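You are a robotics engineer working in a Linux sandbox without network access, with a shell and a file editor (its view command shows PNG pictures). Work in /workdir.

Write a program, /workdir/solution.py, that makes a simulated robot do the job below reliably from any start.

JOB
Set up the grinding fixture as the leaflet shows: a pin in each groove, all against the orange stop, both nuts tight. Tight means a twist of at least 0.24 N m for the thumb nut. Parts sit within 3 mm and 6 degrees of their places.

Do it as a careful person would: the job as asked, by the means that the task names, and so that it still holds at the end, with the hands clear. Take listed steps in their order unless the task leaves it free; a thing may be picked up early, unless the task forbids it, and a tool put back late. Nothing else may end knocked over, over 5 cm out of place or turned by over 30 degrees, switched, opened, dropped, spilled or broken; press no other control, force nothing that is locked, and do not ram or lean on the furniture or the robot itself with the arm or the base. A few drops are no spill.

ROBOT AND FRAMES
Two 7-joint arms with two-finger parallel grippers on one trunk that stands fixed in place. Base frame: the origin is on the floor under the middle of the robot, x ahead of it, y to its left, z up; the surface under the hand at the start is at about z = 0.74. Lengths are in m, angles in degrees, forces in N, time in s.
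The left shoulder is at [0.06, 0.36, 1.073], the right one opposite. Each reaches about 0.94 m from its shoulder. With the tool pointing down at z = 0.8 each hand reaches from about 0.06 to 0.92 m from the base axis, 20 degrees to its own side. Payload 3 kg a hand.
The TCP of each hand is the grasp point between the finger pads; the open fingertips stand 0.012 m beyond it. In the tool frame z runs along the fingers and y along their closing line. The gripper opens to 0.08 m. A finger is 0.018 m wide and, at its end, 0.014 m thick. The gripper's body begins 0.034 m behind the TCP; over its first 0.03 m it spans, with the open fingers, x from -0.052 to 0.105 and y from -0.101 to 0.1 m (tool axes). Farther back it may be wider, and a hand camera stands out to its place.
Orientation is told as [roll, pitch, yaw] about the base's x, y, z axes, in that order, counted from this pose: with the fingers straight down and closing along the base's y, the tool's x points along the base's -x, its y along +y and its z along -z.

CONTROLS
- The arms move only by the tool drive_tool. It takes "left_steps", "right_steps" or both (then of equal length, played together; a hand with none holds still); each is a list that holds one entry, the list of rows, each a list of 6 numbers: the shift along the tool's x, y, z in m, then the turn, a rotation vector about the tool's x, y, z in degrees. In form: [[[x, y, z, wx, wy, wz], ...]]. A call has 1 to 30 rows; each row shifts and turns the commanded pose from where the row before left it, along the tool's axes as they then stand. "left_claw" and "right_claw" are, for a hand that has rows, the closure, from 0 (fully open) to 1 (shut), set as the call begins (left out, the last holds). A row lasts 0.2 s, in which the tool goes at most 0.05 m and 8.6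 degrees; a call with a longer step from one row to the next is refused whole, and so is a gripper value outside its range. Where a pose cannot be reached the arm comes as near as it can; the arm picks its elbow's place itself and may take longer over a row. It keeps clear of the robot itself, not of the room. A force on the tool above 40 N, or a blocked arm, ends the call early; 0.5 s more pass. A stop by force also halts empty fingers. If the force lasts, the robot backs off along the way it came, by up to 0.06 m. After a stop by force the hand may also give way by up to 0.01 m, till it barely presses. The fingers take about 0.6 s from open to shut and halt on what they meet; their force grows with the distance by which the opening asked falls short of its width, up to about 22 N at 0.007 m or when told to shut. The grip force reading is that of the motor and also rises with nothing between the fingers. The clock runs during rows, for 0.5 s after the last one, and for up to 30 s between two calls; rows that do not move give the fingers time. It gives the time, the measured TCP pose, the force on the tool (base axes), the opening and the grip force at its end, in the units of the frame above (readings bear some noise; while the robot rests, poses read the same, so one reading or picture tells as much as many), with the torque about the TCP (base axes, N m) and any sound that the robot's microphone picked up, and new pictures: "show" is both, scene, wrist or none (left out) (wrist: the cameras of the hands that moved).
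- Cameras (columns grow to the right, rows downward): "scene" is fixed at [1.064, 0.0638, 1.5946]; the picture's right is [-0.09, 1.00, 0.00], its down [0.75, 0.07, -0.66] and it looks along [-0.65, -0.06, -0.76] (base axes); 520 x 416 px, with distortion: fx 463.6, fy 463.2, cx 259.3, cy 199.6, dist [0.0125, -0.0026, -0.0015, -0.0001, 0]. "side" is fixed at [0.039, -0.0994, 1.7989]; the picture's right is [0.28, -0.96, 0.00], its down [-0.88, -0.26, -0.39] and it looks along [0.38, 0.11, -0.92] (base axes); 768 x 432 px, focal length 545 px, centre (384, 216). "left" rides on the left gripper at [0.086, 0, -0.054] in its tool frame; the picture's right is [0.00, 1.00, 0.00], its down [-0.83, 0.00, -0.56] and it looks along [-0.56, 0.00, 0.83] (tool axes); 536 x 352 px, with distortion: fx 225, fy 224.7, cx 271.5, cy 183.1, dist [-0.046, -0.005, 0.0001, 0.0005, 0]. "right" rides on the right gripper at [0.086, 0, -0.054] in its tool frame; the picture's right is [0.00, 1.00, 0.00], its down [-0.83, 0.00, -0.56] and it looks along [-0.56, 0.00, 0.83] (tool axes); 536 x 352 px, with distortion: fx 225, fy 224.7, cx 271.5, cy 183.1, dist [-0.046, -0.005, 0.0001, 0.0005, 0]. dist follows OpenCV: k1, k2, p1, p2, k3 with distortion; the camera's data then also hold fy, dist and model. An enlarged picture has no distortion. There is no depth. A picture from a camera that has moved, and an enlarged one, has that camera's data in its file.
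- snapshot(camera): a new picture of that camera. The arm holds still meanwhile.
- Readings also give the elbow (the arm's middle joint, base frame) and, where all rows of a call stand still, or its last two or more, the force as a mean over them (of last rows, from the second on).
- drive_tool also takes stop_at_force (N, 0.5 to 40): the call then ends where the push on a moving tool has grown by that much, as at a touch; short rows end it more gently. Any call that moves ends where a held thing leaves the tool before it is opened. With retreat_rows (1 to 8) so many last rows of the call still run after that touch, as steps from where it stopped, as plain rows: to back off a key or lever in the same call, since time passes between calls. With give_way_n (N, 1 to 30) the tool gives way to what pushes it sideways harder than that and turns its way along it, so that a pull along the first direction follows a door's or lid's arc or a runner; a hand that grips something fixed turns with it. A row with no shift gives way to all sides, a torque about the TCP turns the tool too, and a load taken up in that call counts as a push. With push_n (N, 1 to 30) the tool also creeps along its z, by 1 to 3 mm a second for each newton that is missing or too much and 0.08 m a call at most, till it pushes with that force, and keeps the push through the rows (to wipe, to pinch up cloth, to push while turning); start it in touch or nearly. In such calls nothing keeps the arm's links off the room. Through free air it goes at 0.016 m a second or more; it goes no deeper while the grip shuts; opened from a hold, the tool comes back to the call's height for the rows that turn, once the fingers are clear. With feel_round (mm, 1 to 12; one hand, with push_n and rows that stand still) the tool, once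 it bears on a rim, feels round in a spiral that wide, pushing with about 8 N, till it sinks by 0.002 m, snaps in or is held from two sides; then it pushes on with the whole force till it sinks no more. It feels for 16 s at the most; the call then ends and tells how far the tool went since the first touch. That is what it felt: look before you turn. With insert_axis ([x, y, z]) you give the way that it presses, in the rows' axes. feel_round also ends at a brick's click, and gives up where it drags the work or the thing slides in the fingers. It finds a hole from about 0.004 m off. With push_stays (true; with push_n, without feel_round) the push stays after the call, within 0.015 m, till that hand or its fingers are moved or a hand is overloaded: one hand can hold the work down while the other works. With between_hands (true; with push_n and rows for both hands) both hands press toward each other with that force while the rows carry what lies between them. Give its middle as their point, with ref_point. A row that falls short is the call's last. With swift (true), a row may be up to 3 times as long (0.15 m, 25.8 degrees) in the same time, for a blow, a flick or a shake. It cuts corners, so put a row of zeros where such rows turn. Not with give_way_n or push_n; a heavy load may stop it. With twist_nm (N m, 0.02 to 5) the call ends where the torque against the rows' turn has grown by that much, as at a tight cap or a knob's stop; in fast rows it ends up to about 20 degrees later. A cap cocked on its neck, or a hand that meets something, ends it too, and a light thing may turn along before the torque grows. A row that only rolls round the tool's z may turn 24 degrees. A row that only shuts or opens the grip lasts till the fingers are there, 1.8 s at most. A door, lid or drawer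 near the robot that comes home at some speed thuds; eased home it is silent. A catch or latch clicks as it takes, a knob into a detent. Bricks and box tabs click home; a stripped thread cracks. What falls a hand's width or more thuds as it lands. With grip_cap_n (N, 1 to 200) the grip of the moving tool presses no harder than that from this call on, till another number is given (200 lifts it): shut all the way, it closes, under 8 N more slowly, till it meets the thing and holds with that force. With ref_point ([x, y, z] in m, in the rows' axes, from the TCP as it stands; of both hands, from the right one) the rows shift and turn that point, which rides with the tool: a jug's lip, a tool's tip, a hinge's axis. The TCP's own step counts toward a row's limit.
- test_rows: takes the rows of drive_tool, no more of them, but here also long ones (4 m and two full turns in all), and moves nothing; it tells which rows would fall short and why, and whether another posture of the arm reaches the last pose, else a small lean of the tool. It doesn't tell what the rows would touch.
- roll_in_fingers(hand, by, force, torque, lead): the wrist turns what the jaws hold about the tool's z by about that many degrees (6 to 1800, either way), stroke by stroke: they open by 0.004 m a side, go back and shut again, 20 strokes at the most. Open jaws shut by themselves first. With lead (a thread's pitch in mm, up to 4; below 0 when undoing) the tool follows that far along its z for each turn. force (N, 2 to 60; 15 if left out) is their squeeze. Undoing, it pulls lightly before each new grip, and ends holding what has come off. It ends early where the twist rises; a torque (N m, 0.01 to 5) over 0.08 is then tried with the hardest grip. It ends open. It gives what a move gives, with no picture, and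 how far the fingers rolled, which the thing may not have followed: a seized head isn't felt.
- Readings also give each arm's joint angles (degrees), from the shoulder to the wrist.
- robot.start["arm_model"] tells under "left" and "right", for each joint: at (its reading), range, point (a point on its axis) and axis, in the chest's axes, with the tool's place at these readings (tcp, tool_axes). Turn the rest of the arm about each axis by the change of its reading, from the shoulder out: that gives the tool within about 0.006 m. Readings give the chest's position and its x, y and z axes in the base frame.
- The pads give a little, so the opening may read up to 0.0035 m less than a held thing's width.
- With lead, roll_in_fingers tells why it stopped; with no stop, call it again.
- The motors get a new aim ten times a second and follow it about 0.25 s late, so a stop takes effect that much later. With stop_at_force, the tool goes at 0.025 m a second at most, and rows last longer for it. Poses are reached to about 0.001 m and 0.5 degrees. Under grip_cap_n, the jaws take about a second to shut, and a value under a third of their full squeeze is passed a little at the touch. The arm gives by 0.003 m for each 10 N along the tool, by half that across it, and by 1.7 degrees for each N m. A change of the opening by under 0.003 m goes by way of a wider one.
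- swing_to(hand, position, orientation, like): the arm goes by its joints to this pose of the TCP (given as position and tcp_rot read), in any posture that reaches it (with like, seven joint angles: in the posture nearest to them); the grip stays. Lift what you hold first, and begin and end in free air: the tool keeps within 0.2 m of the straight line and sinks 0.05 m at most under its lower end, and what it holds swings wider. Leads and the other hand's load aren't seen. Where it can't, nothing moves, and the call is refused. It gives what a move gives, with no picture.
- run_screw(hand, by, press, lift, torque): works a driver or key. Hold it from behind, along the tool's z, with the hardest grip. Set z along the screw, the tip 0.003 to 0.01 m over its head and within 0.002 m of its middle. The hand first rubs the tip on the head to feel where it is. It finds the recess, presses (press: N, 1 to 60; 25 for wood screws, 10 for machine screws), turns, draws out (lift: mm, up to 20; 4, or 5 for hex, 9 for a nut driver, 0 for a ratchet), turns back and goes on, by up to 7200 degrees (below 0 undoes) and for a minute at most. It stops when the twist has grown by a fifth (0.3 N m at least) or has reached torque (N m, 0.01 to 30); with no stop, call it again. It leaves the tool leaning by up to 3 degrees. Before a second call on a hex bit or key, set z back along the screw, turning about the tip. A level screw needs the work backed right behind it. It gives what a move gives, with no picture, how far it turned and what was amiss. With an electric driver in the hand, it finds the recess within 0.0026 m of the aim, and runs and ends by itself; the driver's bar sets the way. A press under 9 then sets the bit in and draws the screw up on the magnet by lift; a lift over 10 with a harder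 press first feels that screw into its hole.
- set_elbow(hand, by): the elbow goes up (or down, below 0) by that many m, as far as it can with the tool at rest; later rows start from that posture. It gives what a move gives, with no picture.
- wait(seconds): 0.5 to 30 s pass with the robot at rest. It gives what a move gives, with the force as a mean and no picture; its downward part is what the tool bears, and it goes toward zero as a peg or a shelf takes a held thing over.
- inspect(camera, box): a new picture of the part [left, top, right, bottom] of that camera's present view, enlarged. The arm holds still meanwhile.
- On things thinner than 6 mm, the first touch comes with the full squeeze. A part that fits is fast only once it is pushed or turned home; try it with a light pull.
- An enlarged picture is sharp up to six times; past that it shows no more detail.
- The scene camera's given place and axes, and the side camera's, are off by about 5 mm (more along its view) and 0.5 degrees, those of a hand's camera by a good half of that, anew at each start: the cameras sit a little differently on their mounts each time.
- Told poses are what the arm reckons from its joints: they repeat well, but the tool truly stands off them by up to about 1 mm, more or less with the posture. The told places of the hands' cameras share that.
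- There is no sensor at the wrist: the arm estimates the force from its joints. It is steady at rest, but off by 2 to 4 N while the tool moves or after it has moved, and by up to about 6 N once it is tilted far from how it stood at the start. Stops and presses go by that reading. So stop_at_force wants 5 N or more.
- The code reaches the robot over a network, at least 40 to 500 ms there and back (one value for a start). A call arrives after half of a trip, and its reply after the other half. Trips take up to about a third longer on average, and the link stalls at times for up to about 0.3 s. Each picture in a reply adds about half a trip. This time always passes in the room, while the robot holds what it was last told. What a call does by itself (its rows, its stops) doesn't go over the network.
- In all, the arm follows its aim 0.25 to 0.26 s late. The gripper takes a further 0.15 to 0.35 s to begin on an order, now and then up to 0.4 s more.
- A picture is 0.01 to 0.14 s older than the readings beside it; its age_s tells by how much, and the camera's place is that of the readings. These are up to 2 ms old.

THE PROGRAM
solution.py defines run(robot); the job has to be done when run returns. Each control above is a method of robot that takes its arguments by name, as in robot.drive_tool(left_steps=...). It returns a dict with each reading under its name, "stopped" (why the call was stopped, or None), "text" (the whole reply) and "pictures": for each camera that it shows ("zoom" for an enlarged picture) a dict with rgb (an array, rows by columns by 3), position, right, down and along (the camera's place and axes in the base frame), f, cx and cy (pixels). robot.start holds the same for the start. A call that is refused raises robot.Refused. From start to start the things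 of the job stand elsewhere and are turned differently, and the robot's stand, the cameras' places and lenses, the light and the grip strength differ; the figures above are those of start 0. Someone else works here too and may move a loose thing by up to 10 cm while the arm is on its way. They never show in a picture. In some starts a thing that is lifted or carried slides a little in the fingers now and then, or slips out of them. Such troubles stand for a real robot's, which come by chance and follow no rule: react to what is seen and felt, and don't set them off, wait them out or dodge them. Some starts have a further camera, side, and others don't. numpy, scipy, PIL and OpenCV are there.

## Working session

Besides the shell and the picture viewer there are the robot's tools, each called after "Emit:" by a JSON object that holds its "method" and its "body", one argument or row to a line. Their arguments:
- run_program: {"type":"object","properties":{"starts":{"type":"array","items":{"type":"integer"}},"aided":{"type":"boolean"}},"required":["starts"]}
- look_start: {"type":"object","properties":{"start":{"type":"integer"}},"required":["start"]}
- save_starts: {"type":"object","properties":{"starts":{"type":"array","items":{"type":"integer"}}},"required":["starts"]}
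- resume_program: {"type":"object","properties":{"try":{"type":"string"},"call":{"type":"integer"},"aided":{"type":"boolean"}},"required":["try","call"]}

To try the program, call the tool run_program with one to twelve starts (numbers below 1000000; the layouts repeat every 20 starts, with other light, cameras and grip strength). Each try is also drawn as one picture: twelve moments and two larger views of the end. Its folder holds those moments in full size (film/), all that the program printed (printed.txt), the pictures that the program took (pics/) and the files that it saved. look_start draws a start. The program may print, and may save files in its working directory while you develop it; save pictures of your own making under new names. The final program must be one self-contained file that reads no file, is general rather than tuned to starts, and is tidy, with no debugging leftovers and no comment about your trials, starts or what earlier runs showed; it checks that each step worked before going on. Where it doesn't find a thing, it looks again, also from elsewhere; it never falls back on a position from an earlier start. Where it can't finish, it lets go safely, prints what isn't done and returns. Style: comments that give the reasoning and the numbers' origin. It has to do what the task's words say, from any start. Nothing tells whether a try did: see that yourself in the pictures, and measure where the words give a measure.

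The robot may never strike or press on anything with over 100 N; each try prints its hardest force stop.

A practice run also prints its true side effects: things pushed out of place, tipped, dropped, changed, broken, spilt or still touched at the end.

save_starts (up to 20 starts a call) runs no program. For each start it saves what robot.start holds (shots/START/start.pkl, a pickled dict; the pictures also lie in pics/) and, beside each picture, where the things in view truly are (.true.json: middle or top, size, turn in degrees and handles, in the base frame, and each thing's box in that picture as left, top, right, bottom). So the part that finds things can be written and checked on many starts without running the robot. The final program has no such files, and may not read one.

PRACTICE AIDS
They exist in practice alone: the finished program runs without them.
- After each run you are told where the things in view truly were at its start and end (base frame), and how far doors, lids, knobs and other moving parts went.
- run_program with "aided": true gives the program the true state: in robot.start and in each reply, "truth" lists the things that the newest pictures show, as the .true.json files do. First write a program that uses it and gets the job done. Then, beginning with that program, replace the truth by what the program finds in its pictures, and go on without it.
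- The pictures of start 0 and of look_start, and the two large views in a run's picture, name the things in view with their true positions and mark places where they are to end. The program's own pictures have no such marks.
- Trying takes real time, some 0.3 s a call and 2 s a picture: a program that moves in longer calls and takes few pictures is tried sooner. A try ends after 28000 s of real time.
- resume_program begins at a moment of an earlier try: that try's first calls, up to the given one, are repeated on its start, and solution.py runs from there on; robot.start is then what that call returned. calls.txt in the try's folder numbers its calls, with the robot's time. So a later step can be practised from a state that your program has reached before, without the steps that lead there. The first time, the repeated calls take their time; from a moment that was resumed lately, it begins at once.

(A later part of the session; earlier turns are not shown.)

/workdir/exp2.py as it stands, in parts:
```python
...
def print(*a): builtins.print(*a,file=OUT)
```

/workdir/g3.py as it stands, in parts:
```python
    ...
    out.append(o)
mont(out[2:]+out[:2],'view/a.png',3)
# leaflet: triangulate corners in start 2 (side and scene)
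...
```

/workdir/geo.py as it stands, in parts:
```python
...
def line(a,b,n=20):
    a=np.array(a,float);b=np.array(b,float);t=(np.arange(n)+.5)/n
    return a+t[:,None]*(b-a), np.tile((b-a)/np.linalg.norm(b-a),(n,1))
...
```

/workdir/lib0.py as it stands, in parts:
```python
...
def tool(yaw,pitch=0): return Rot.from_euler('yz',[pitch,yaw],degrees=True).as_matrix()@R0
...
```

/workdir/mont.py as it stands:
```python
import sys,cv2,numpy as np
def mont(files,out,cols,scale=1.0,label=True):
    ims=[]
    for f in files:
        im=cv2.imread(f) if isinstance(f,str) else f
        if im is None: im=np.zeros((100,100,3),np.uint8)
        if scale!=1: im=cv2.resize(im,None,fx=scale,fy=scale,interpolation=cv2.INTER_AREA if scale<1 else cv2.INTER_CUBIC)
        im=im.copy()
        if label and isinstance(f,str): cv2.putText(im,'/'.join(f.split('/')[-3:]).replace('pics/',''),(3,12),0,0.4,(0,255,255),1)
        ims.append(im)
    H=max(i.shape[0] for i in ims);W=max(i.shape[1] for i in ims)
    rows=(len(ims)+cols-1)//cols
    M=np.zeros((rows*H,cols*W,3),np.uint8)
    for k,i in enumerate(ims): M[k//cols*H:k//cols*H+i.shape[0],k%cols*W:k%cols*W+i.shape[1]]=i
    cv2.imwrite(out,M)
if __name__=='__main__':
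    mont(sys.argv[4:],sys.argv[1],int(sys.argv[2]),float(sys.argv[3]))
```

```bash
mkdir -p /workdir/src; cd /workdir/src
cat > a_head.py <<'E'
"""Set up the grinding fixture in the order of the leaflet.

Dowels, vee bars, stop, pins, brass bar, collars, thumb nuts.  Only the two hand cameras are used:
they survey the table, are calibrated on the base plate, and measure each part on the table, in the
fingers and in its place by fitting its edges.  Lengths are in m, angles in degrees unless said.
"""
import itertools

import cv2
import numpy as np
from scipy.optimize import least_squares
from scipy.spatial.transform import Rotation

TABLE = 0.740                    # height of the table, from the job's description
UP = np.array([0.0, 0.0, 1.0])


class Trouble(Exception):
    """A step did not work out; the message says how."""


# ---------------------------------------------------------------------------------------------
# Poses (4 x 4 matrices) and boxes
# ---------------------------------------------------------------------------------------------

def shift(x=0.0, y=0.0, z=0.0):
    pose = np.eye(4)
    pose[:3, 3] = x, y, z
    return pose


def turn(x=0.0, y=0.0, z=0.0):
    """Turn by a rotation vector in degrees."""
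    pose = np.eye(4)
    pose[:3, :3] = Rotation.from_rotvec([x, y, z], degrees=True).as_matrix()
    return pose


def flat(x, y, z, yaw=0.0):
    """Pose of something that stands level."""
    return shift(x, y, z) @ turn(z=yaw)


def inverse(pose):
    return np.linalg.inv(pose)


def apply(pose, points):
    return np.asarray(points, float) @ pose[:3, :3].T + pose[:3, 3]


def rotation_vector(pose):
    return Rotation.from_matrix(pose[:3, :3]).as_rotvec(degrees=True)


def heading(pose):
    """Direction of the pose's x axis, seen from above."""
    return np.degrees(np.arctan2(pose[1, 0], pose[0, 0]))


def wrap(angle, period=360.0):
    return (angle + period / 2) % period - period / 2


def unit(vectors):
    return vectors / (np.linalg.norm(vectors, axis=-1, keepdims=True) + 1e-12)


DOWNWARD = np.diag([-1.0, 1.0, -1.0, 1.0])       # the tool's axes at roll = pitch = yaw = 0


def tool_pose(position, yaw, lean=0.0):
    """The tool, turned about the vertical and leaning about its closing line."""
    return flat(*position, yaw) @ turn(y=lean) @ DOWNWARD


def box(x, y, z):
    """A box from its three spans, as (pose of the middle, half sizes)."""
    spans = np.array([x, y, z], float)
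    return shift(*spans.mean(1)), abs(spans[:, 1] - spans[:, 0]) / 2


def moved(pose, boxes):
    return [(pose @ middle, half) for middle, half in boxes]


def corners(boxes):
    signs = np.array(list(itertools.product((-1, 1), repeat=3)))
    return np.vstack([apply(middle, signs * half) for middle, half in boxes])


def clearance(first, second):
    """Least gap between two sets of boxes, by their separating axes (never over-estimated)."""
    if not first or not second:
        return 1.0
    (pose_a, half_a), (pose_b, half_b) = (map(np.array, zip(*boxes)) for boxes in (first, second))
    apart = pose_b[None, :, :3, 3] - pose_a[:, None, :3, 3]
    rough = np.linalg.norm(apart, axis=2) - np.add.outer(*(np.linalg.norm(h, axis=1) for h in (half_a, half_b)))
    i, j = np.nonzero(rough < 0.05)                # only near pairs are worth the exact test
    if len(i) == 0:
        return 0.05
    a, b = pose_a[i, :3, :3].transpose(0, 2, 1), pose_b[j, :3, :3].transpose(0, 2, 1)
    axes = unit(np.concatenate([a, b, np.cross(a[:, :, None], b[:, None]).reshape(-1, 9, 3)], 1))
    gaps = abs(axes @ apart[i, j][..., None]) - abs(axes @ a.transpose(0, 2, 1)) @ half_a[i][..., None] \
        - abs(axes @ b.transpose(0, 2, 1)) @ half_b[j][..., None]
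    gaps[np.linalg.norm(axes, axis=2) < 0.5] = -1.0      # parallel edges give no axis
    return min(0.05, gaps.max(1).min())


def hidden(eye, points, boxes):
    """Which of the points have one of the boxes between them and the eye."""
    covered = np.zeros(len(points), bool)
    for middle, half in boxes:
        into = inverse(middle)
        start = apply(into, eye)
        way = apply(into, points) - start + 1e-12
        low, high = (-half - start) / way, (half - start) / way
        enter, leave = np.minimum(low, high).max(1), np.maximum(low, high).min(1)
        covered |= (enter < leave) & (enter < 1) & (leave > 0)
    return covered


def finger_boxes(opening):
    """The fingers in the tool frame: 14 mm thick at the pads, 26 mm thick farther up."""
    inner = opening / 2
    return [box((-wide, wide), (side * inner, side * (inner + thick)), z)
            for side in (-1, 1)
            for wide, thick, z in ((0.009, 0.0145, (-0.005, 0.012)), (0.010, 0.0205, (-0.013, -0.005)),
                                   (0.0105, 0.026, (-0.034, -0.013)))]


# The rest of the hand in the tool frame: body, connector, camera, wrist with its lug.
HAND_BODY = [box((-0.021, 0.021), (-0.102, 0.102), (-0.110, -0.034)),
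             box((-0.052, -0.020), (-0.017, 0.017), (-0.080, -0.043)),
             box((0.020, 0.108), (-0.015, 0.015), (-0.085, -0.047)),
             box((-0.050, 0.050), (-0.090, 0.090), (-0.160, -0.107)),
             box((-0.060, 0.060), (-0.060, 0.060), (-0.280, -0.160))]


def hand_boxes(tool, opening):
    return moved(tool, finger_boxes(opening) + HAND_BODY)
E
cat > b_shapes.py <<'E'


# ---------------------------------------------------------------------------------------------
# The things of the job.  Their sizes were measured in close-up pictures from several sides.
# A thing's frame lies in the middle of its underside, with x along its length and z up.
# An edge is a row of samples: point, direction, and the normals of the two faces that meet there.
# ---------------------------------------------------------------------------------------------

def straight(start, end, face, other_face=None, spacing=0.002):
    start, end = np.array(start, float), np.array(end, float)
    count = max(3, int(np.linalg.norm(end - start) / spacing))
    points = start + np.outer((np.arange(count) + 0.5) / count, end - start)
    rest = np.r_[unit(end - start), face, face if other_face is None else other_face]
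    return np.c_[points, np.tile(rest, (count, 1))]


def ring(x, y, z, radius, face=UP, wall=False, count=36):
    """A level circle; with wall, the outer wall of a cylinder is its second face."""
    angle = np.arange(count) * 2 * np.pi / count
    out = np.c_[np.cos(angle), np.sin(angle), np.zeros(count)]
    faces = np.tile(face, (count, 1))
    return np.c_[[x, y, z] + radius * out, np.cross(UP, out), faces, out if wall else faces]


def outline(x, y, z, face=UP, wall=False, spacing=0.002):
    """A level rectangle; with wall, the sides of a block are its second faces."""
    ends = [(x[0], y[0]), (x[1], y[0]), (x[1], y[1]), (x[0], y[1])]
    sides = [(0, -1, 0), (1, 0, 0), (0, 1, 0), (-1, 0, 0)]
    return np.vstack([straight((*ends[k], z), (*ends[(k + 1) % 4], z), face, sides[k] if wall else None, spacing)
                      for k in range(4)])


def uprights(length, width, z):
    return np.vstack([straight((a * length / 2, b * width / 2, z[0]), (a * length / 2, b * width / 2, z[1]),
                               (a, 0, 0), (0, b, 0), 0.001) for a in (-1, 1) for b in (-1, 1)])


def block(length, width, height):
    x, y = (-length / 2, length / 2), (-width / 2, width / 2)
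    return np.vstack([outline(x, y, height, UP, True), outline(x, y, 0, -UP, True),
                      uprights(length, width, (0, height))])


class Shape:
    """Sharp edges, round walls (start, end, radius) and bounding boxes of one kind of thing."""

    def __init__(self, name, size, edges, walls=(), boxes=None):
        self.name, self.size, self.edges, self.walls = name, np.array(size), np.vstack(edges), walls
        self.round = size[0] == size[1]
        self.boxes = boxes or [box((-size[0] / 2, size[0] / 2), (-size[1] / 2, size[1] / 2), (0, size[2]))]

    def seen_from(self, eye):
        """Points and directions of the edges and contours that face an eye (in the thing's frame)."""
        sight = unit(eye - self.edges[:, :3])
        facing = np.maximum((sight * self.edges[:, 6:9]).sum(1), (sight * self.edges[:, 9:]).sum(1))
        rows = [self.edges[facing > 0.12]]
        for start, end, radius in self.walls:
            start, end = np.array(start, float), np.array(end, float)
            axis = unit(end - start)
            toward = eye - start - axis * ((eye - start) @ axis)
            near = min(radius / (np.linalg.norm(toward) + 1e-9), 1.0)
            for side in (-1, 1):
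                out = radius * (near * unit(toward) + side * np.sqrt(1 - near ** 2) * np.cross(axis, unit(toward)))
                rows.append(straight(start + out, end + out, UP, spacing=0.0015))
        rows = np.vstack(rows)
        return rows[:, :3], rows[:, 3:6]


# The plate's frame lies on its top, midway between the studs, with x toward the slot.
PLATE_TOP = TABLE + 0.016
STUD_Y, STUD_TOP = 0.076, 0.070          # dowel holes and the bars' holes have the studs' spacing
VEE_X = 0.038
SLOT_X = 0.083
GROOVES = (np.arange(6) - 2.5) * 0.022
PLATE_X, PLATE_Y = (-0.0848, 0.1018), (-0.100, 0.100)
LABEL_X, LABEL_Y = (-0.082, -0.068), (-0.045, 0.045)

PLATE = Shape("plate", (0.187, 0.200, 0.016),
              [outline(PLATE_X, PLATE_Y, 0), outline((0.0752, 0.0907), (-0.0655, 0.0655), 0)]
              + [ring(a * VEE_X, b * STUD_Y, 0, 0.0053, count=24) for a in (-1, 1) for b in (-1, 1)],
              walls=[((0, b * STUD_Y, 0.004), (0, b * STUD_Y, 0.022), 0.005) for b in (-1, 1)],
              boxes=[box(PLATE_X, PLATE_Y, (-0.016, -0.001))]
              + [box((-0.005, 0.005), (b * STUD_Y - 0.005, b * STUD_Y + 0.005), (0, STUD_TOP)) for b in (-1, 1)])

DOWEL = Shape("dowel", (0.010, 0.010, 0.032),
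              [ring(0, 0, 0.032, 0.00381), ring(0, 0, 0.0012, 0.005, -UP, True, 24)],
              walls=[((0, 0, 0.002), (0, 0, 0.030), 0.005)])

COLLAR = Shape("collar", (0.022, 0.022, 0.016),
               [ring(0, 0, 0.016, 0.0102, count=48), ring(0, 0, 0.016, 0.0062), ring(0, 0, 0.0008, 0.011, -UP, True)],
               walls=[((0, 0, 0.001), (0, 0, 0.015), 0.011)])

NUT = Shape("thumb nut", (0.034, 0.034, 0.0195),
            [ring(0, 0, 0.0195, 0.0165, count=72), ring(0, 0, 0.0195, 0.0052)])


def vee_edges():
    """The block's edges, with the top ones cut where the 11 mm wide, 5.4 mm deep grooves cross."""
    edges = block(0.176, 0.020, 0.022)
    cut = (edges[:, 2] > 0.0219) & (abs(edges[:, :1] - GROOVES).min(1) < 0.0055)
    flanks = [straight((x + a * 0.0055, b * 0.010, 0.022), (x, b * 0.010, 0.0166), unit(np.array([-a, 0, 1.0])),
                       spacing=0.0015) for x in GROOVES for a in (-1, 1) for b in (-1, 1)]
    return [edges[~cut]] + flanks + [ring(a * STUD_Y, 0, 0.022, 0.0054) for a in (-1, 1)]


VEE = Shape("vee bar", (0.176, 0.020, 0.022), vee_edges())
BRASS = Shape("brass bar", (0.180, 0.022, 0.016),
              [block(0.180, 0.022, 0.016)] + [ring(a * STUD_Y, 0, 0.016, 0.0055) for a in (-1, 1)])
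STOP = Shape("stop", (0.130, 0.014, 0.042),
             [outline((-0.065, 0.065), (-0.007, 0.007), 0.042, UP, True), uprights(0.130, 0.014, (0.006, 0.042))])

PIN_RADIUS, PIN_LENGTH = 0.003175, 0.150
PIN = Shape("pin", (PIN_LENGTH, 2 * PIN_RADIUS, 2 * PIN_RADIUS),
            [np.c_[apply(end, edge[:, :3]), (edge[:, 3:].reshape(-1, 3) @ end[:3, :3].T).reshape(-1, 9)]
             for edge in [ring(0, 0, 0, PIN_RADIUS - 0.0003, UP, True, 24)]
             for end in (shift(a * PIN_LENGTH / 2, 0, PIN_RADIUS) @ turn(y=90 * a) for a in (-1, 1))],
            walls=[((-0.074, 0, PIN_RADIUS), (0.074, 0, PIN_RADIUS), PIN_RADIUS)])
E
cat > c_edges.py <<'E'


# ---------------------------------------------------------------------------------------------
# Measuring a thing's pose from its edges
# ---------------------------------------------------------------------------------------------

def sample(image, pixels):
    pixels = pixels.astype(np.float32)
    return cv2.remap(image, pixels[..., 0], pixels[..., 1], cv2.INTER_LINEAR, borderMode=cv2.BORDER_REPLICATE)


class View:
    """An enlarged (so undistorted) picture of a hand camera, with the hand's state at that time."""

    def __init__(self, picture, hand):
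        self.rgb = np.asarray(picture["rgb"], np.float32)
        self.focal, self.centre = picture["f"], np.array([picture["cx"], picture["cy"]])
        self.hand, self.tool, self.opening = hand, hand.pose, hand.opening
        # The square root evens out the grain between dark and bright things.
        self.tone = cv2.GaussianBlur(np.sqrt(self.rgb + 4), (0, 0), 0.8)
        self.grain = float(np.median(np.linalg.norm(self.tone[:, 2:] - self.tone[:, :-2], axis=2))) + 0.02

    @property
    def camera(self):
        return self.tool @ self.hand.mount

    def project(self, points):
        local = apply(inverse(self.camera), points)
        return local[..., :2] / np.maximum(local[..., 2:], 1e-3) * self.focal + self.centre

    def inside(self, pixels, margin=3):
        return ((pixels > margin) & (pixels < np.array(self.rgb.shape[1::-1]) - 1 - margin)).all(-1)

    def edges(self, shape, pose, blockers):
        """The thing's edge points that this view shows: own coordinates, pixels, normals in the picture."""
        eye = self.camera[:3, 3]
        own, directions = shape.seen_from(apply(inverse(pose), eye))
        points = apply(pose, own)
        pixels = self.project(points)
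        along = unit(self.project(apply(pose, own + 1e-4 * directions)) - pixels)
        hand = moved(self.tool, finger_boxes(self.opening) + HAND_BODY[:1])
        covers = [(middle, half + 0.0004) for middle, half in hand] + list(blockers)
        shown = self.inside(pixels) & ~hidden(eye, points, covers)
        return own[shown], pixels[shown], np.c_[-along[:, 1], along[:, 0]][shown]

    def contrast(self, pixels, normals, offsets, base=1.0):
        """Colour step across each edge at the given offsets along its normal, in units of the grain."""
        spots = pixels[:, None] + offsets[None, :, None] * normals[:, None]
        across, along = normals[:, None] * base, normals[:, None, ::-1] * [1.5, -1.5]
        step = sum(sample(self.tone, spots + across + k * along) - sample(self.tone, spots - across + k * along)
                   for k in (-1, 0, 1))
        return np.linalg.norm(step, axis=2) / (3 * self.grain)

    def pixel_size(self, point):
        return apply(inverse(self.camera), point)[2] / self.focal


def search_pose(view, shape, pose, steps, blockers=()):
    """Of the poses pose @ step, the one whose edges lie on the most contrast.

    Each edge point moves across its edge by an amount that is nearly linear in the step, so one
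    profile of contrast per point serves all the steps.
    """
    own, pixels, normals = view.edges(shape, pose, blockers)
    if len(own) < 12:
        return pose
    stepped = np.einsum("sij,nj->sni", (pose @ steps)[:, :3], np.c_[own, np.ones(len(own))])
    across = ((view.project(stepped) - pixels) * normals).sum(2)
    grid = max(1.0, 0.0005 / view.pixel_size(pose[:3, 3]))
    reach = int(abs(across).max() / grid) + 1
    profiles = view.contrast(pixels, normals, np.arange(-reach, reach + 1) * grid, grid)
    votes = profiles / (profiles + 6)              # many fair edges count for more than a few glints
    score = votes[np.arange(len(own)), np.rint(across / grid).astype(int) + reach].mean(1)
    return pose @ steps[score.argmax()]


def fit_pose(views, shape, pose, spread, blockers=(), windows=(1.5, 1.0, 0.7, 0.5, 0.4, 0.4)):
    """Move the pose till the thing's edges lie on the edges of the pictures.

    spread is how well the pose is known beforehand (x, y, z in m and three turns in degrees, in the
    thing's own axes); windows tell in mm how far an edge is looked for in each round.  Returns the
    pose and the share of the edge points that have an edge of the picture within 0.3 mm.
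    """
    spread = np.maximum(np.r_[spread[:3], np.radians(spread[3:])], 1e-7)
    total, share = np.zeros(6), 0.0
    for window in windows:
        matrix, vector, hits = np.diag(spread ** -2), -total / spread ** 2, []
        for view in views:
            own, pixels, normals = view.edges(shape, pose, blockers)
            if len(own) < 12:
                continue
            size = view.pixel_size(pose[:3, 3])
            offsets = np.linspace(-1, 1, 33) * max(window * 1e-3 / size, 1.2) * 1.5
            contrast = view.contrast(pixels, normals, offsets)
            peaks = (contrast[:, 1:-1] >= contrast[:, :-2]) & (contrast[:, 1:-1] > contrast[:, 2:])
            liking = peaks * contrast[:, 1:-1] * np.exp(-(offsets[1:-1] / offsets[-1] * 1.5) ** 2 / 2)
            best = liking.argmax(1) + 1
            strength = contrast[np.arange(len(own)), best] * (liking.max(1) > 0)
            miss = offsets[best]
            hits.append((strength > 2.5) & (abs(miss) < max(0.0003 / size, 0.8)))
            slopes = np.stack([((view.project(apply(pose, own + 1e-5 * axis)) - pixels) * normals).sum(1) / 1e-5
                               for axis in np.eye(3)], 1)
            slopes = np.c_[slopes, np.cross(own, slopes)]
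            # Neighbouring points share their errors, so each counts as if it were 0.5 mm uncertain.
            weight = (strength > 2.0) * strength / (strength + 5) / (1 + (miss / offsets[-1] * 4) ** 2)
            weight *= (size / 0.0005) ** 2
            matrix = matrix + slopes.T @ (weight[:, None] * slopes)
            vector = vector + slopes.T @ (weight * miss)
        if not hits:
            return pose, 0.0
        step = np.linalg.solve(matrix, vector)
        total += step
        pose = pose @ shift(*step[:3]) @ turn(*np.degrees(step[3:]))
        share = float(np.concatenate(hits).mean())
    return pose, share


def level_steps(along, across, yaw):
    """Shifts on a 1 mm grid and turns on a 1 degree grid, up to the given sizes."""
    x, y = (np.arange(-round(size * 1e3), round(size * 1e3) + 1) * 1e-3 for size in (along, across))
    steps = np.array([turn(z=angle) for angle in range(-yaw, yaw + 1)]).repeat(len(x) * len(y), 0)
    steps[:, :2, 3] = np.tile(list(itertools.product(x, y)), (2 * yaw + 1, 1))
    return steps


def solve_mount(views, plates, mount, plate):
    """The camera's pose on its hand, and the plate's, that make all views of the plate agree.

    plates holds the plate's pose as measured in each view with the mount as it was believed then.
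    """
    marks = corners([box(PLATE_X, PLATE_Y, (0, 0))])[::2]
    seen = [apply(inverse(view.camera) @ pose, marks) for view, pose in zip(views, plates)]

    def poses(v):
        return mount @ shift(*v[:3] * 1e-3) @ turn(*v[3:6]), plate @ shift(*v[6:9] * 1e-3) @ turn(*v[9:])

    def misses(v):
        camera, base = poses(v)
        apart = [apply(view.tool @ camera, points) - apply(base, marks) for view, points in zip(views, seen)]
        # The arm's own error changes by some 0.3 mm between postures, and is 1 mm at most in height.
        return np.r_[np.ravel(apart) / 0.0003, v[:3] / 4, v[3:6] / 0.6, (base[2, 3] - PLATE_TOP) / 0.0005,
                     v[9:11] / 0.1]

    result = least_squares(misses, np.zeros(12), loss="soft_l1")
    return (*poses(result.x), 0.0003 * np.median(abs(result.fun[:12 * len(views)])))
E
cd /workdir; cat > off.py <<'E'
# offline helpers
import pickle,glob,numpy as np,cv2
src=''.join(open(f).read() for f in sorted(glob.glob('/workdir/src/[a-y]_*.py')))
exec(compile(src,'solution','exec'))
from mont import mont
A=np.radians(34.17)
MOUNT0=np.eye(4); MOUNT0[:3,:3]=np.array([[0,1,0],[-np.cos(A),0,-np.sin(A)],[-np.sin(A),0,np.cos(A)]]).T; MOUNT0[:3,3]=[0.0864,0,-0.0538]
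class FakeHand:
    def __init__(s,side): s.side=side; s.mount=MOUNT0.copy(); s.opening=0.08
def old(n):
    d=pickle.load(open(f'/workdir/data/s{n}.pkl','rb')); H={k:FakeHand(k) for k in('left','right')}; V=[]
    for p in d['log']:
        h=H[p['side']]; h.pose=np.eye(4); h.pose[:3,:3]=p['R']; h.pose[:3,3]=p['p']; v=View(p,h); v.tag=p['tag']; V.append(v)
    return d,H,V
def draw(view,items,k=1,blockers=(),gain=1):
    im=cv2.resize(np.clip(view.rgb[...,::-1]*gain,0,255).astype(np.uint8),None,fx=k,fy=k,interpolation=cv2.INTER_CUBIC)
    for shape,pose in items:
        for u in view.edges(shape,pose,blockers)[1]:
            x,y=np.round((u+.5)*k-.5).astype(int); im[y,x]=(0,0,255)
            if k>1: im[y:y+2,x:x+2]=(0,0,255)
    return im
OLD=[0,3,6,7,9,11,12,13,15,17,18,25]
E
cat > t1.py <<'E'
from off import *
import time
np.set_printoptions(precision=2,suppress=True,linewidth=200)
for n in OLD:
    d,H,V=old(n); t0=time.time()
    for side in('right','left'):
        vs=[v for v in V if v.tag=='cal' and v.hand.side==side]; plate=flat(*d['C'][:2],PLATE_TOP)
        for rnd in range(2):
            P=[];S=[]
            for v in vs:
                p=search_pose(v,PLATE,plate,level_steps(.012,.012,2)) if rnd==0 else plate
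                p,s=fit_pose([v],PLATE,p,[.004,.004,.004,1,1,1],windows=(3,2,1.5,1,.7,.5,.4,.4) if rnd==0 else (1,.7,.5,.4,.4)); P.append(p);S.append(s)
            old_m=H[side].mount
            m,plate,res=solve_mount(vs,P,old_m,plate); 
            dev=[ (inverse(plate)@v.tool@m@inverse(v.camera)@p)[:3,3]*1e3 for v,p in zip(vs,P)]
            H[side].mount=m
        e=inverse(MOUNT0)@m
        print(n,side[0],'m',(m[:3,3]-MOUNT0[:3,3])*1e3,rotation_vector(e),'pl',plate[:3,3]*1e3,rotation_vector(plate),'res %.2f'%(res*1e3),'max',abs(np.array(dev)).max(0),'sh %.2f'%min(S))
E
python3 t1.py
```

```text
0 r m [-0.83  1.07 -2.72] [0.02 0.08 0.03] pl [530.09  24.9  755.99] [ 0.    0.04 -0.2 ] res 0.11 max [0.19 0.24 0.11] sh 0.82
0 l m [ 2.38 -0.26 -2.25] [0.06 0.03 0.38] pl [528.81  24.06 756.05] [ 0.03  0.05 -0.23] res 0.13 max [0.57 0.28 0.15] sh 0.79
3 r m [2.55 3.23 0.5 ] [ 0.24 -0.07  0.25] pl [579.76 -24.43 756.44] [ 0.11 -0.08 -0.32] res 0.09 max [0.12 0.15 0.33] sh 0.79
3 l m [-1.06  0.61  3.09] [-0.29 -0.03  0.07] pl [579.84 -25.14 755.94] [-0.11  0.06  0.  ] res 0.12 max [0.22 0.25 0.26] sh 0.81
6 r m [ 0.27 -0.24  1.12] [-0.02  0.05  0.17] pl [729.5  -24.67 755.92] [-0.03 -0.05 -0.22] res 0.15 max [0.2  0.21 0.53] sh 0.83
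6 l m [0.21 2.59 0.16] [-0.31 -0.04  0.18] pl [729.54 -24.95 755.46] [ 0.07 -0.03  0.03] res 0.10 max [0.37 0.19 0.16] sh 0.80
7 r m [-0.7   0.62 -1.99] [ 0.2  -0.05  0.52] pl [729.85 -24.26 755.92] [-0.01  0.02 -0.1 ] res 0.14 max [0.24 0.22 0.46] sh 0.90
7 l m [ 0.2  -1.56  0.51] [-0.08  0.61 -0.15] pl [729.62 -26.54 755.7 ] [-0.07 -0.22 -0.01] res 0.11 max [0.15 0.22 0.03] sh 0.86
9 r m [-0.58  2.9  -2.76] [-0.07  0.03  0.26] pl [630.25  25.22 755.59] [ 0.03 -0.09 -0.12] res 0.15 max [0.28 0.16 0.34] sh 0.87
9 l m [-0.4  -0.15 -2.58] [ 0.13 -0.15  0.07] pl [629.93  24.77 755.96] [-0.01 -0.08  0.05] res 0.06 max [0.08 0.16 0.16] sh 0.88
11 r m [-1.86  2.84  4.06] [-0.24 -0.59  0.49] pl [731.67 -76.44 757.12] [ 0.34 -0.07 -0.92] res 0.32 max [0.76 0.85 1.15] sh 0.49
11 l m [0.42 0.73 2.2 ] [-0.08 -0.38  0.51] pl [729.54 -75.65 757.63] [-0.19  0.15 -0.58] res 0.15 max [1.09 0.25 1.1 ] sh 0.66
12 r m [-3.19 -3.84  3.44] [-0.13 -0.11  0.28] pl [580.47 -75.15 755.53] [ 0.02  0.02 -0.11] res 0.11 max [0.1  0.12 0.49] sh 0.74
12 l m [-0.49  4.54  4.02] [-0.11 -0.23  0.14] pl [581.   -74.99 756.15] [-0.23  0.22 -0.36] res 0.45 max [0.47 0.83 0.55] sh 0.58
13 r m [-2.04  2.59  4.46] [-0.26 -0.26  0.07] pl [581.39 -23.6  755.11] [ 0.02  0.05 -0.3 ] res 0.25 max [0.8  0.62 1.46] sh 0.53
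13 l m [-3.83 -5.35 -1.94] [-0.35  1.28 -0.14] pl [577.05 -27.22 755.18] [-0.11 -0.42  0.75] res 0.35 max [0.83 0.55 1.34] sh 0.39
15 r m [-1.95  0.33 -1.01] [ 0.14 -0.23 -0.13] pl [580.32  25.2  756.03] [ 0.   -0.11  0.03] res 0.15 max [0.24 0.18 0.29] sh 0.83
15 l m [ 0.49 -0.64 -3.99] [-0.02 -0.02  0.03] pl [579.99  24.58 755.94] [0.06 0.   0.12] res 0.08 max [0.35 0.14 0.33] sh 0.86
17 r m [-6.75  5.68  6.6 ] [ 0.42 -0.59 -0.81] pl [526.16 -25.81 746.28] [-0.83 -0.32  0.38] res 0.30 max [0.13 0.29 2.82] sh 0.38
17 l m [-0.37 -1.3   3.21] [-0.02 -0.18  0.11] pl [530.01 -24.65 755.81] [-0.13 -0.02  0.21] res 0.10 max [0.11 0.13 0.17] sh 0.73
18 r m [-1.1   1.2   0.76] [-0.19  0.06  0.04] pl [679.9   74.7  755.32] [-0.07  0.03 -0.11] res 0.11 max [0.15 0.36 0.21] sh 0.83
18 l m [-2.66 -1.97  1.65] [0.3 0.2 0.8] pl [677.25  74.44 749.53] [-0.02 -0.37 -0.57] res 0.54 max [0.5  1.26 1.72] sh 0.36
25 r m [-3.35  0.92 -1.78] [-0.15  0.06 -0.21] pl [630.48 -25.48 755.92] [ 0.02 -0.06 -0.2 ] res 0.11 max [0.13 0.41 0.32] sh 0.88
25 l m [ 0.68 -1.4  -2.18] [-0.27 -0.14  0.12] pl [629.89 -25.58 755.59] [-0.03 -0.06 -0.1 ] res 0.08 max [0.09 0.19 0.17] sh 0.88
```

```bash
cd /workdir; cat > t2.py <<'E'
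from off import *
ims=[]
for n,side in ((11,'right'),(13,'left'),(17,'right'),(18,'left')):
    d,H,V=old(n)
    vs=[v for v in V if v.tag=='cal' and v.hand.side==side]; plate=flat(*d['C'][:2],PLATE_TOP); print(n,d['C'])
    for v in vs[:1]+vs[2:4]:
        p=search_pose(v,PLATE,plate,level_steps(.012,.012,2))
        p,s=fit_pose([v],PLATE,p,[.004,.004,.004,1,1,1],windows=(3,2,1.5,1,.7,.5,.4,.4))
        im=draw(v,[(PLATE,p)]); cv2.putText(im,'%d %.2f g%.2f'%(n,s,v.grain),(5,20),0,.6,(0,255,255),2); ims.append(im)
mont(ims,'view/a.png',3,0.85)
E
python3 t2.py
```

```text
11 [ 0.727 -0.077  0.756]
13 [ 0.573 -0.025  0.756]
17 [ 0.527 -0.027  0.756]
18 [0.679 0.073 0.756]
```

View /workdir/view/a.png

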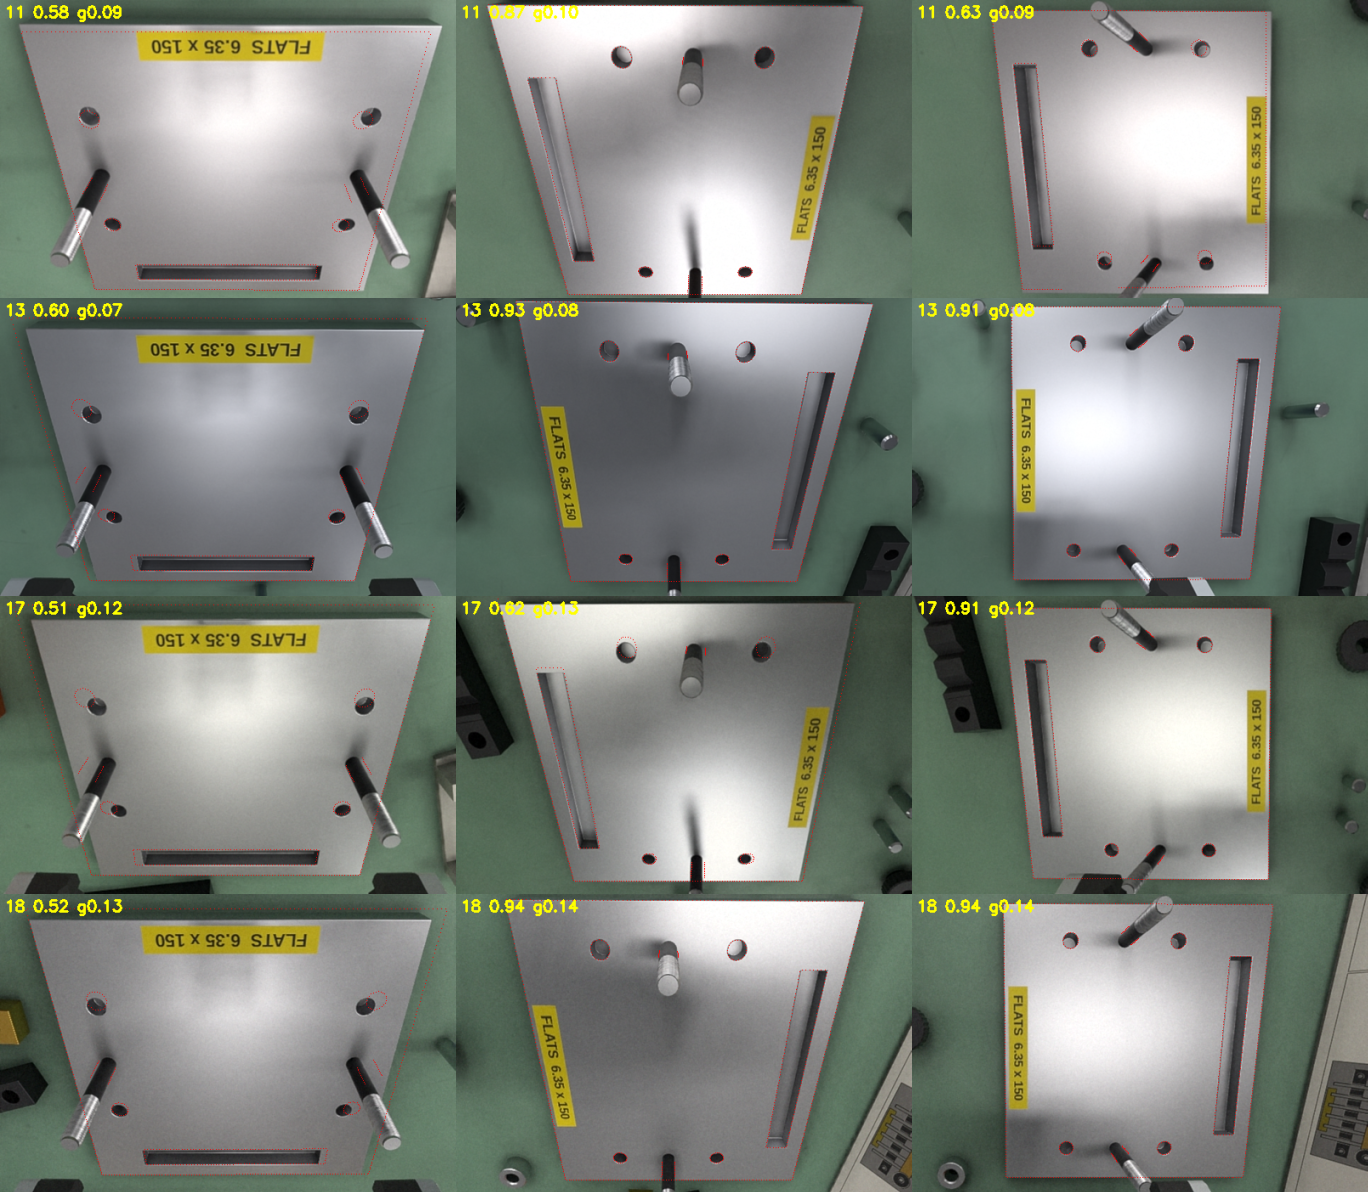

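```bash
cd /workdir; python3 - <<'E'
import re
s=open('src/c_edges.py').read()
a=s.index('def search_pose'); b=s.index('def fit_pose')
s=s[:a]+'''def search_pose(view, shape, pose, reach, blockers=(), pitch=0.001):
    """Of the poses on a grid round this one, the one whose edges lie on the most contrast.

    reach is the grid's half size (x, y, z in m and three turns in degrees, in the thing's own axes).
    Each edge point is only followed across its edge, so one profile per point serves all poses.
    """
    own, pixels, normals = view.edges(shape, pose, blockers)
    if len(own) < 12:
        return pose
    some = slice(None, None, 1 + len(own) // 300)
    own, pixels, normals = own[some], pixels[some], normals[some]
    strides = [pitch] * 3 + [np.degrees(pitch / np.linalg.norm(own, axis=1).max())] * 3
    spans = [np.arange(-round(size / stride), round(size / stride) + 1) * stride for size, stride in zip(reach, strides)]
    shifts = np.array(list(itertools.product(*spans[:3])))
    turns = [turn(*angles) for angles in itertools.product(*spans[3:])]
    across = np.stack([((view.project(apply(pose, apply(turned, own) + shifts[:, None])) - pixels) * normals).sum(2)
                       for turned in turns])
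    grid = max(1.0, pitch / 2 / view.pixel_size(pose[:3, 3]))
    middle = int(min(abs(across).max(), 600) / grid) + 1
    profiles = view.contrast(pixels, normals, np.arange(-middle, middle + 1) * grid, grid)
    votes = profiles / (profiles + 6)              # many fair edges count for more than a few glints
    score = votes[np.arange(len(own)), np.clip(np.rint(across / grid).astype(int) + middle, 0, 2 * middle)].mean(2)
    i, j = np.unravel_index(score.argmax(), score.shape)
    return pose @ shift(*shifts[j]) @ turns[i]


'''+s[b:]
a=s.index('def level_steps'); b=s.index('def solve_mount')
s=s[:a]+s[b:]
open('src/c_edges.py','w').write(s)
s=open('t1.py').read()
s=s.replace('level_steps(.012,.012,2))','[.014,.014,.008,0,0,2],pitch=.002)').replace('(3,2,1.5,1,.7,.5,.4,.4)','(2,1.5,1,.7,.5,.4,.4)').replace("'sh %.2f'%min(S))","'sh %.2f'%min(S),'%.1f'%(time.time()-t0))")
open('t1.py','w').write(s)
E
python3 t1.py | cut -d']' -f3-
```

```text
 pl [530.09  24.89 755.99] [ 0.    0.04 -0.21] res 0.12 max [0.19 0.25 0.11] sh 0.82 1.1
 pl [528.81  24.06 756.04] [ 0.02  0.05 -0.24] res 0.13 max [0.56 0.28 0.15] sh 0.80 2.2
 pl [579.76 -24.43 756.44] [ 0.1  -0.07 -0.32] res 0.09 max [0.13 0.15 0.32] sh 0.79 1.0
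 pl [579.84 -25.14 755.93] [-0.11  0.06  0.01] res 0.12 max [0.22 0.24 0.25] sh 0.81 2.1
 pl [729.5  -24.67 755.92] [-0.03 -0.05 -0.22] res 0.15 max [0.2  0.21 0.54] sh 0.83 1.0
 pl [729.54 -24.96 755.48] [ 0.08 -0.02  0.03] res 0.10 max [0.37 0.19 0.16] sh 0.81 2.1
 pl [729.85 -24.26 755.92] [-0.01  0.02 -0.1 ] res 0.14 max [0.24 0.22 0.45] sh 0.90 1.0
 pl [729.62 -26.54 755.7 ] [-0.07 -0.22 -0.01] res 0.11 max [0.16 0.22 0.03] sh 0.86 2.1
 pl [630.25  25.22 755.59] [ 0.03 -0.09 -0.12] res 0.15 max [0.28 0.16 0.35] sh 0.87 1.1
 pl [629.94  24.76 755.95] [ 0.01 -0.07  0.04] res 0.05 max [0.07 0.15 0.16] sh 0.88 2.1
 pl [730.4  -75.45 755.83] [-0.05 -0.03 -0.08] res 0.08 max [0.14 0.1  0.44] sh 0.88 1.1
 pl [729.65 -75.27 756.11] [-0.12 -0.    0.35] res 0.12 max [0.24 0.51 0.24] sh 0.80 2.2
 pl [580.46 -75.21 755.58] [ 0.05 -0.03 -0.15] res 0.12 max [0.12 0.16 0.51] sh 0.74 1.1
 pl [579.93 -75.41 754.7 ] [ 0.04 -0.08 -0.24] res 0.09 max [0.1  0.17 0.31] sh 0.79 2.1
 pl [579.77 -24.34 755.92] [-0.03 -0.02 -0.05] res 0.12 max [0.07 0.22 0.25] sh 0.89 1.0
 pl [579.81 -24.89 755.83] [-0.07  0.01  0.22] res 0.10 max [0.17 0.13 0.21] sh 0.87 2.1
 pl [580.32  25.2  756.03] [ 0.   -0.11  0.03] res 0.15 max [0.24 0.18 0.29] sh 0.83 1.1
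 pl [580.    24.59 755.95] [ 0.05 -0.01  0.13] res 0.08 max [0.35 0.14 0.33] sh 0.86 2.1
 pl [530.1  -25.33 755.51] [-0.07 -0.02 -0.17] res 0.13 max [0.2  0.38 0.21] sh 0.84 1.1
 pl [529.99 -24.65 755.79] [-0.11 -0.02  0.2 ] res 0.10 max [0.09 0.12 0.15] sh 0.74 2.2
 pl [679.9   74.7  755.31] [-0.07  0.03 -0.1 ] res 0.11 max [0.15 0.37 0.2 ] sh 0.83 1.1
 pl [680.    74.8  755.92] [-0.12 -0.03  0.1 ] res 0.11 max [0.17 0.25 0.14] sh 0.83 2.2
 pl [630.48 -25.48 755.92] [ 0.02 -0.06 -0.2 ] res 0.10 max [0.13 0.42 0.32] sh 0.89 1.1
 pl [629.89 -25.58 755.6 ] [-0.03 -0.06 -0.1 ] res 0.08 max [0.09 0.19 0.17] sh 0.88 2.2
```

```bash
cd /workdir; cat > t3.py <<'E'
from off import *
import sys
ims=[]
for n in map(int,sys.argv[1:]):
    d,H,V=old(n); vs=[v for v in V if v.tag=='survey']
    X,Y=np.meshgrid(np.arange(1.0,0.2,-0.0018),np.arange(0.62,-0.62,-0.0018),indexing='ij'); P=np.stack([X,Y,0*X+0.755],-1)
    acc=0;W=0
    for v in vs:
        u=v.project(P); ok=v.inside(u)&(apply(inverse(v.camera),P)[...,2]>0.05)
        loc=apply(inverse(v.camera),P); ok&=loc[...,1]/loc[...,2]<0.24
        w=ok*np.exp(-np.linalg.norm(P-v.camera[:3,3],axis=-1)*150+50)
        acc=acc+sample(v.rgb,u)*w[...,None]; W=W+w
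    im=(acc/(W[...,None]+1e-60))[...,::-1].astype(np.uint8).copy(); cv2.putText(im,str(n),(5,20),0,.6,(0,255,255),2); ims.append(im)
mont(ims,'view/a.png',2)
E
python3 t3.py 7 9 13 17
```

```text
(no output)
```

View /workdir/view/a.png

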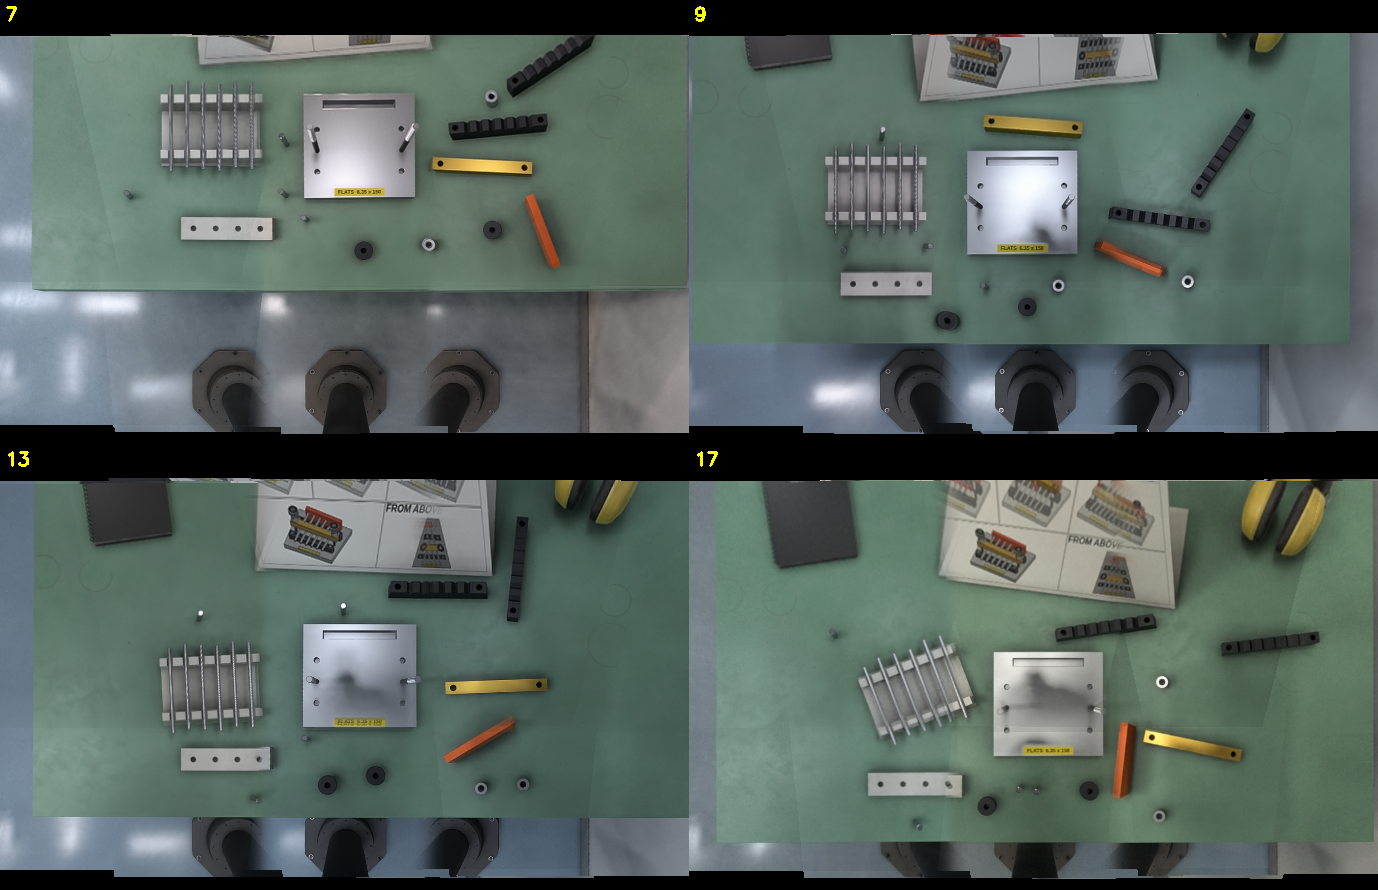

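```bash
cd /workdir; cat > t4.py <<'E'
from off import *
import json
np.set_printoptions(precision=2,suppress=True,linewidth=200)
zs=set()
for n in range(20):
    for f in glob.glob(f'shots/{n}/pics/*.true.json'):
        j=json.load(open(f)); j=j if isinstance(j,list) else j.get('things',j)
        for t in j: zs.add((t['name'],t['centre'][2],t['tilt']))
print(zs)
S={}
for n in OLD:
    d,H,V=old(n); vs=[v for v in V if v.tag=='survey']; T=[]
    for v in vs:
        l=np.log(cv2.GaussianBlur(v.rgb,(0,0),.7)+5); F=np.stack([l[...,1]-(l[...,0]+l[...,2])/2,l[...,0]-l[...,2],l.mean(2)],-1)
        t=np.median(F[F[...,0]>0.12],0); T.append(t)
        for th in d['truth']:
            c=np.array(th['centre'])+[0,0,th['size'][2]/2]; nm=th['name']
            if 'pin' in nm: continue
            if 'collar' in nm: c=c+[.008,0,0]
            u=v.project(c[None]); loc=apply(inverse(v.camera),c)
            if not v.inside(u,6)[0] or loc[1]/loc[2]>.22: continue
            x,y=np.rint(u[0]).astype(int); w=(F[y-3:y+4,x-3:x+4] if 'dowel' in nm else F[y-1:y+2,x-1:x+2]).reshape(-1,3)
            val=w[np.argsort(w[:,0])[2]] if 'dowel' in nm else np.median(w,0)
            S.setdefault(nm,[]).append(np.r_[val-t,val[0]/t[0]])
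    print(n,np.min(T,0),np.max(T,0))
for k,v in S.items(): print(k,len(v)); print(np.percentile(v,[2,15,50,85,98],axis=0).T)
E
python3 t4.py
```

```text
{('steel dowel', 0.756, 0), ('orange end stop', 0.761, 0), ('pin blank', 0.767, 0), ('grooved vee bar', 0.751, 0), ('spacer collar', 0.748, 0), ('brass clamp bar', 0.748, 0)}
0 [ 0.15 -0.15  4.31] [ 0.21 -0.02  4.75]
3 [ 0.16 -0.01  4.58] [0.19 0.   4.9 ]
6 [ 0.16 -0.01  4.68] [ 0.17 -0.    4.88]
7 [ 0.14 -0.12  4.6 ] [ 0.17 -0.04  4.88]
9 [ 0.15 -0.17  4.53] [ 0.18 -0.12  4.72]
11 [ 0.14 -0.03  4.71] [ 0.18 -0.03  5.02]
12 [ 0.17 -0.23  4.6 ] [ 0.19 -0.17  4.8 ]
13 [ 0.16 -0.18  4.5 ] [ 0.18 -0.11  4.79]
15 [ 0.15 -0.04  4.44] [0.21 0.22 4.93]
17 [ 0.18 -0.13  4.49] [ 0.21 -0.01  4.94]
18 [ 0.16 -0.04  4.51] [ 0.19 -0.01  4.86]
25 [ 0.18 -0.16  4.56] [ 0.2  -0.1   4.94]
steel dowel 197
[[-0.2  -0.19 -0.17 -0.16 -0.06]
 [-0.01  0.01  0.03  0.06  0.15]
 [-0.45 -0.21  0.06  0.61  0.88]
 [-0.22 -0.12 -0.02  0.1   0.66]]
grooved vee bar 92
[[-0.21 -0.21 -0.19 -0.18 -0.11]
 [ 0.    0.02  0.03  0.04  0.05]
 [-0.95 -0.86 -0.76 -0.6  -0.31]
 [-0.25 -0.19 -0.08  0.05  0.44]]
orange end stop 47
[[-0.28 -0.26 -0.25 -0.23 -0.2 ]
 [ 0.99  1.16  1.4   1.49  1.55]
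 [-0.32 -0.27 -0.18  0.05  0.24]
 [-0.68 -0.6  -0.41 -0.21 -0.13]]
spacer collar 127
[[-0.19 -0.18 -0.14 -0.04  0.  ]
 [-0.01  0.01  0.04  0.06  0.08]
 [-0.61 -0.25  0.04  0.38  0.7 ]
 [-0.13 -0.04  0.23  0.78  1.  ]]
brass clamp bar 56
[[ 0.08  0.1   0.11  0.13  0.14]
 [ 0.95  1.01  1.05  1.1   1.12]
 [-0.54 -0.23 -0.06  0.43  0.62]
 [ 1.43  1.53  1.6   1.76  1.84]]
```

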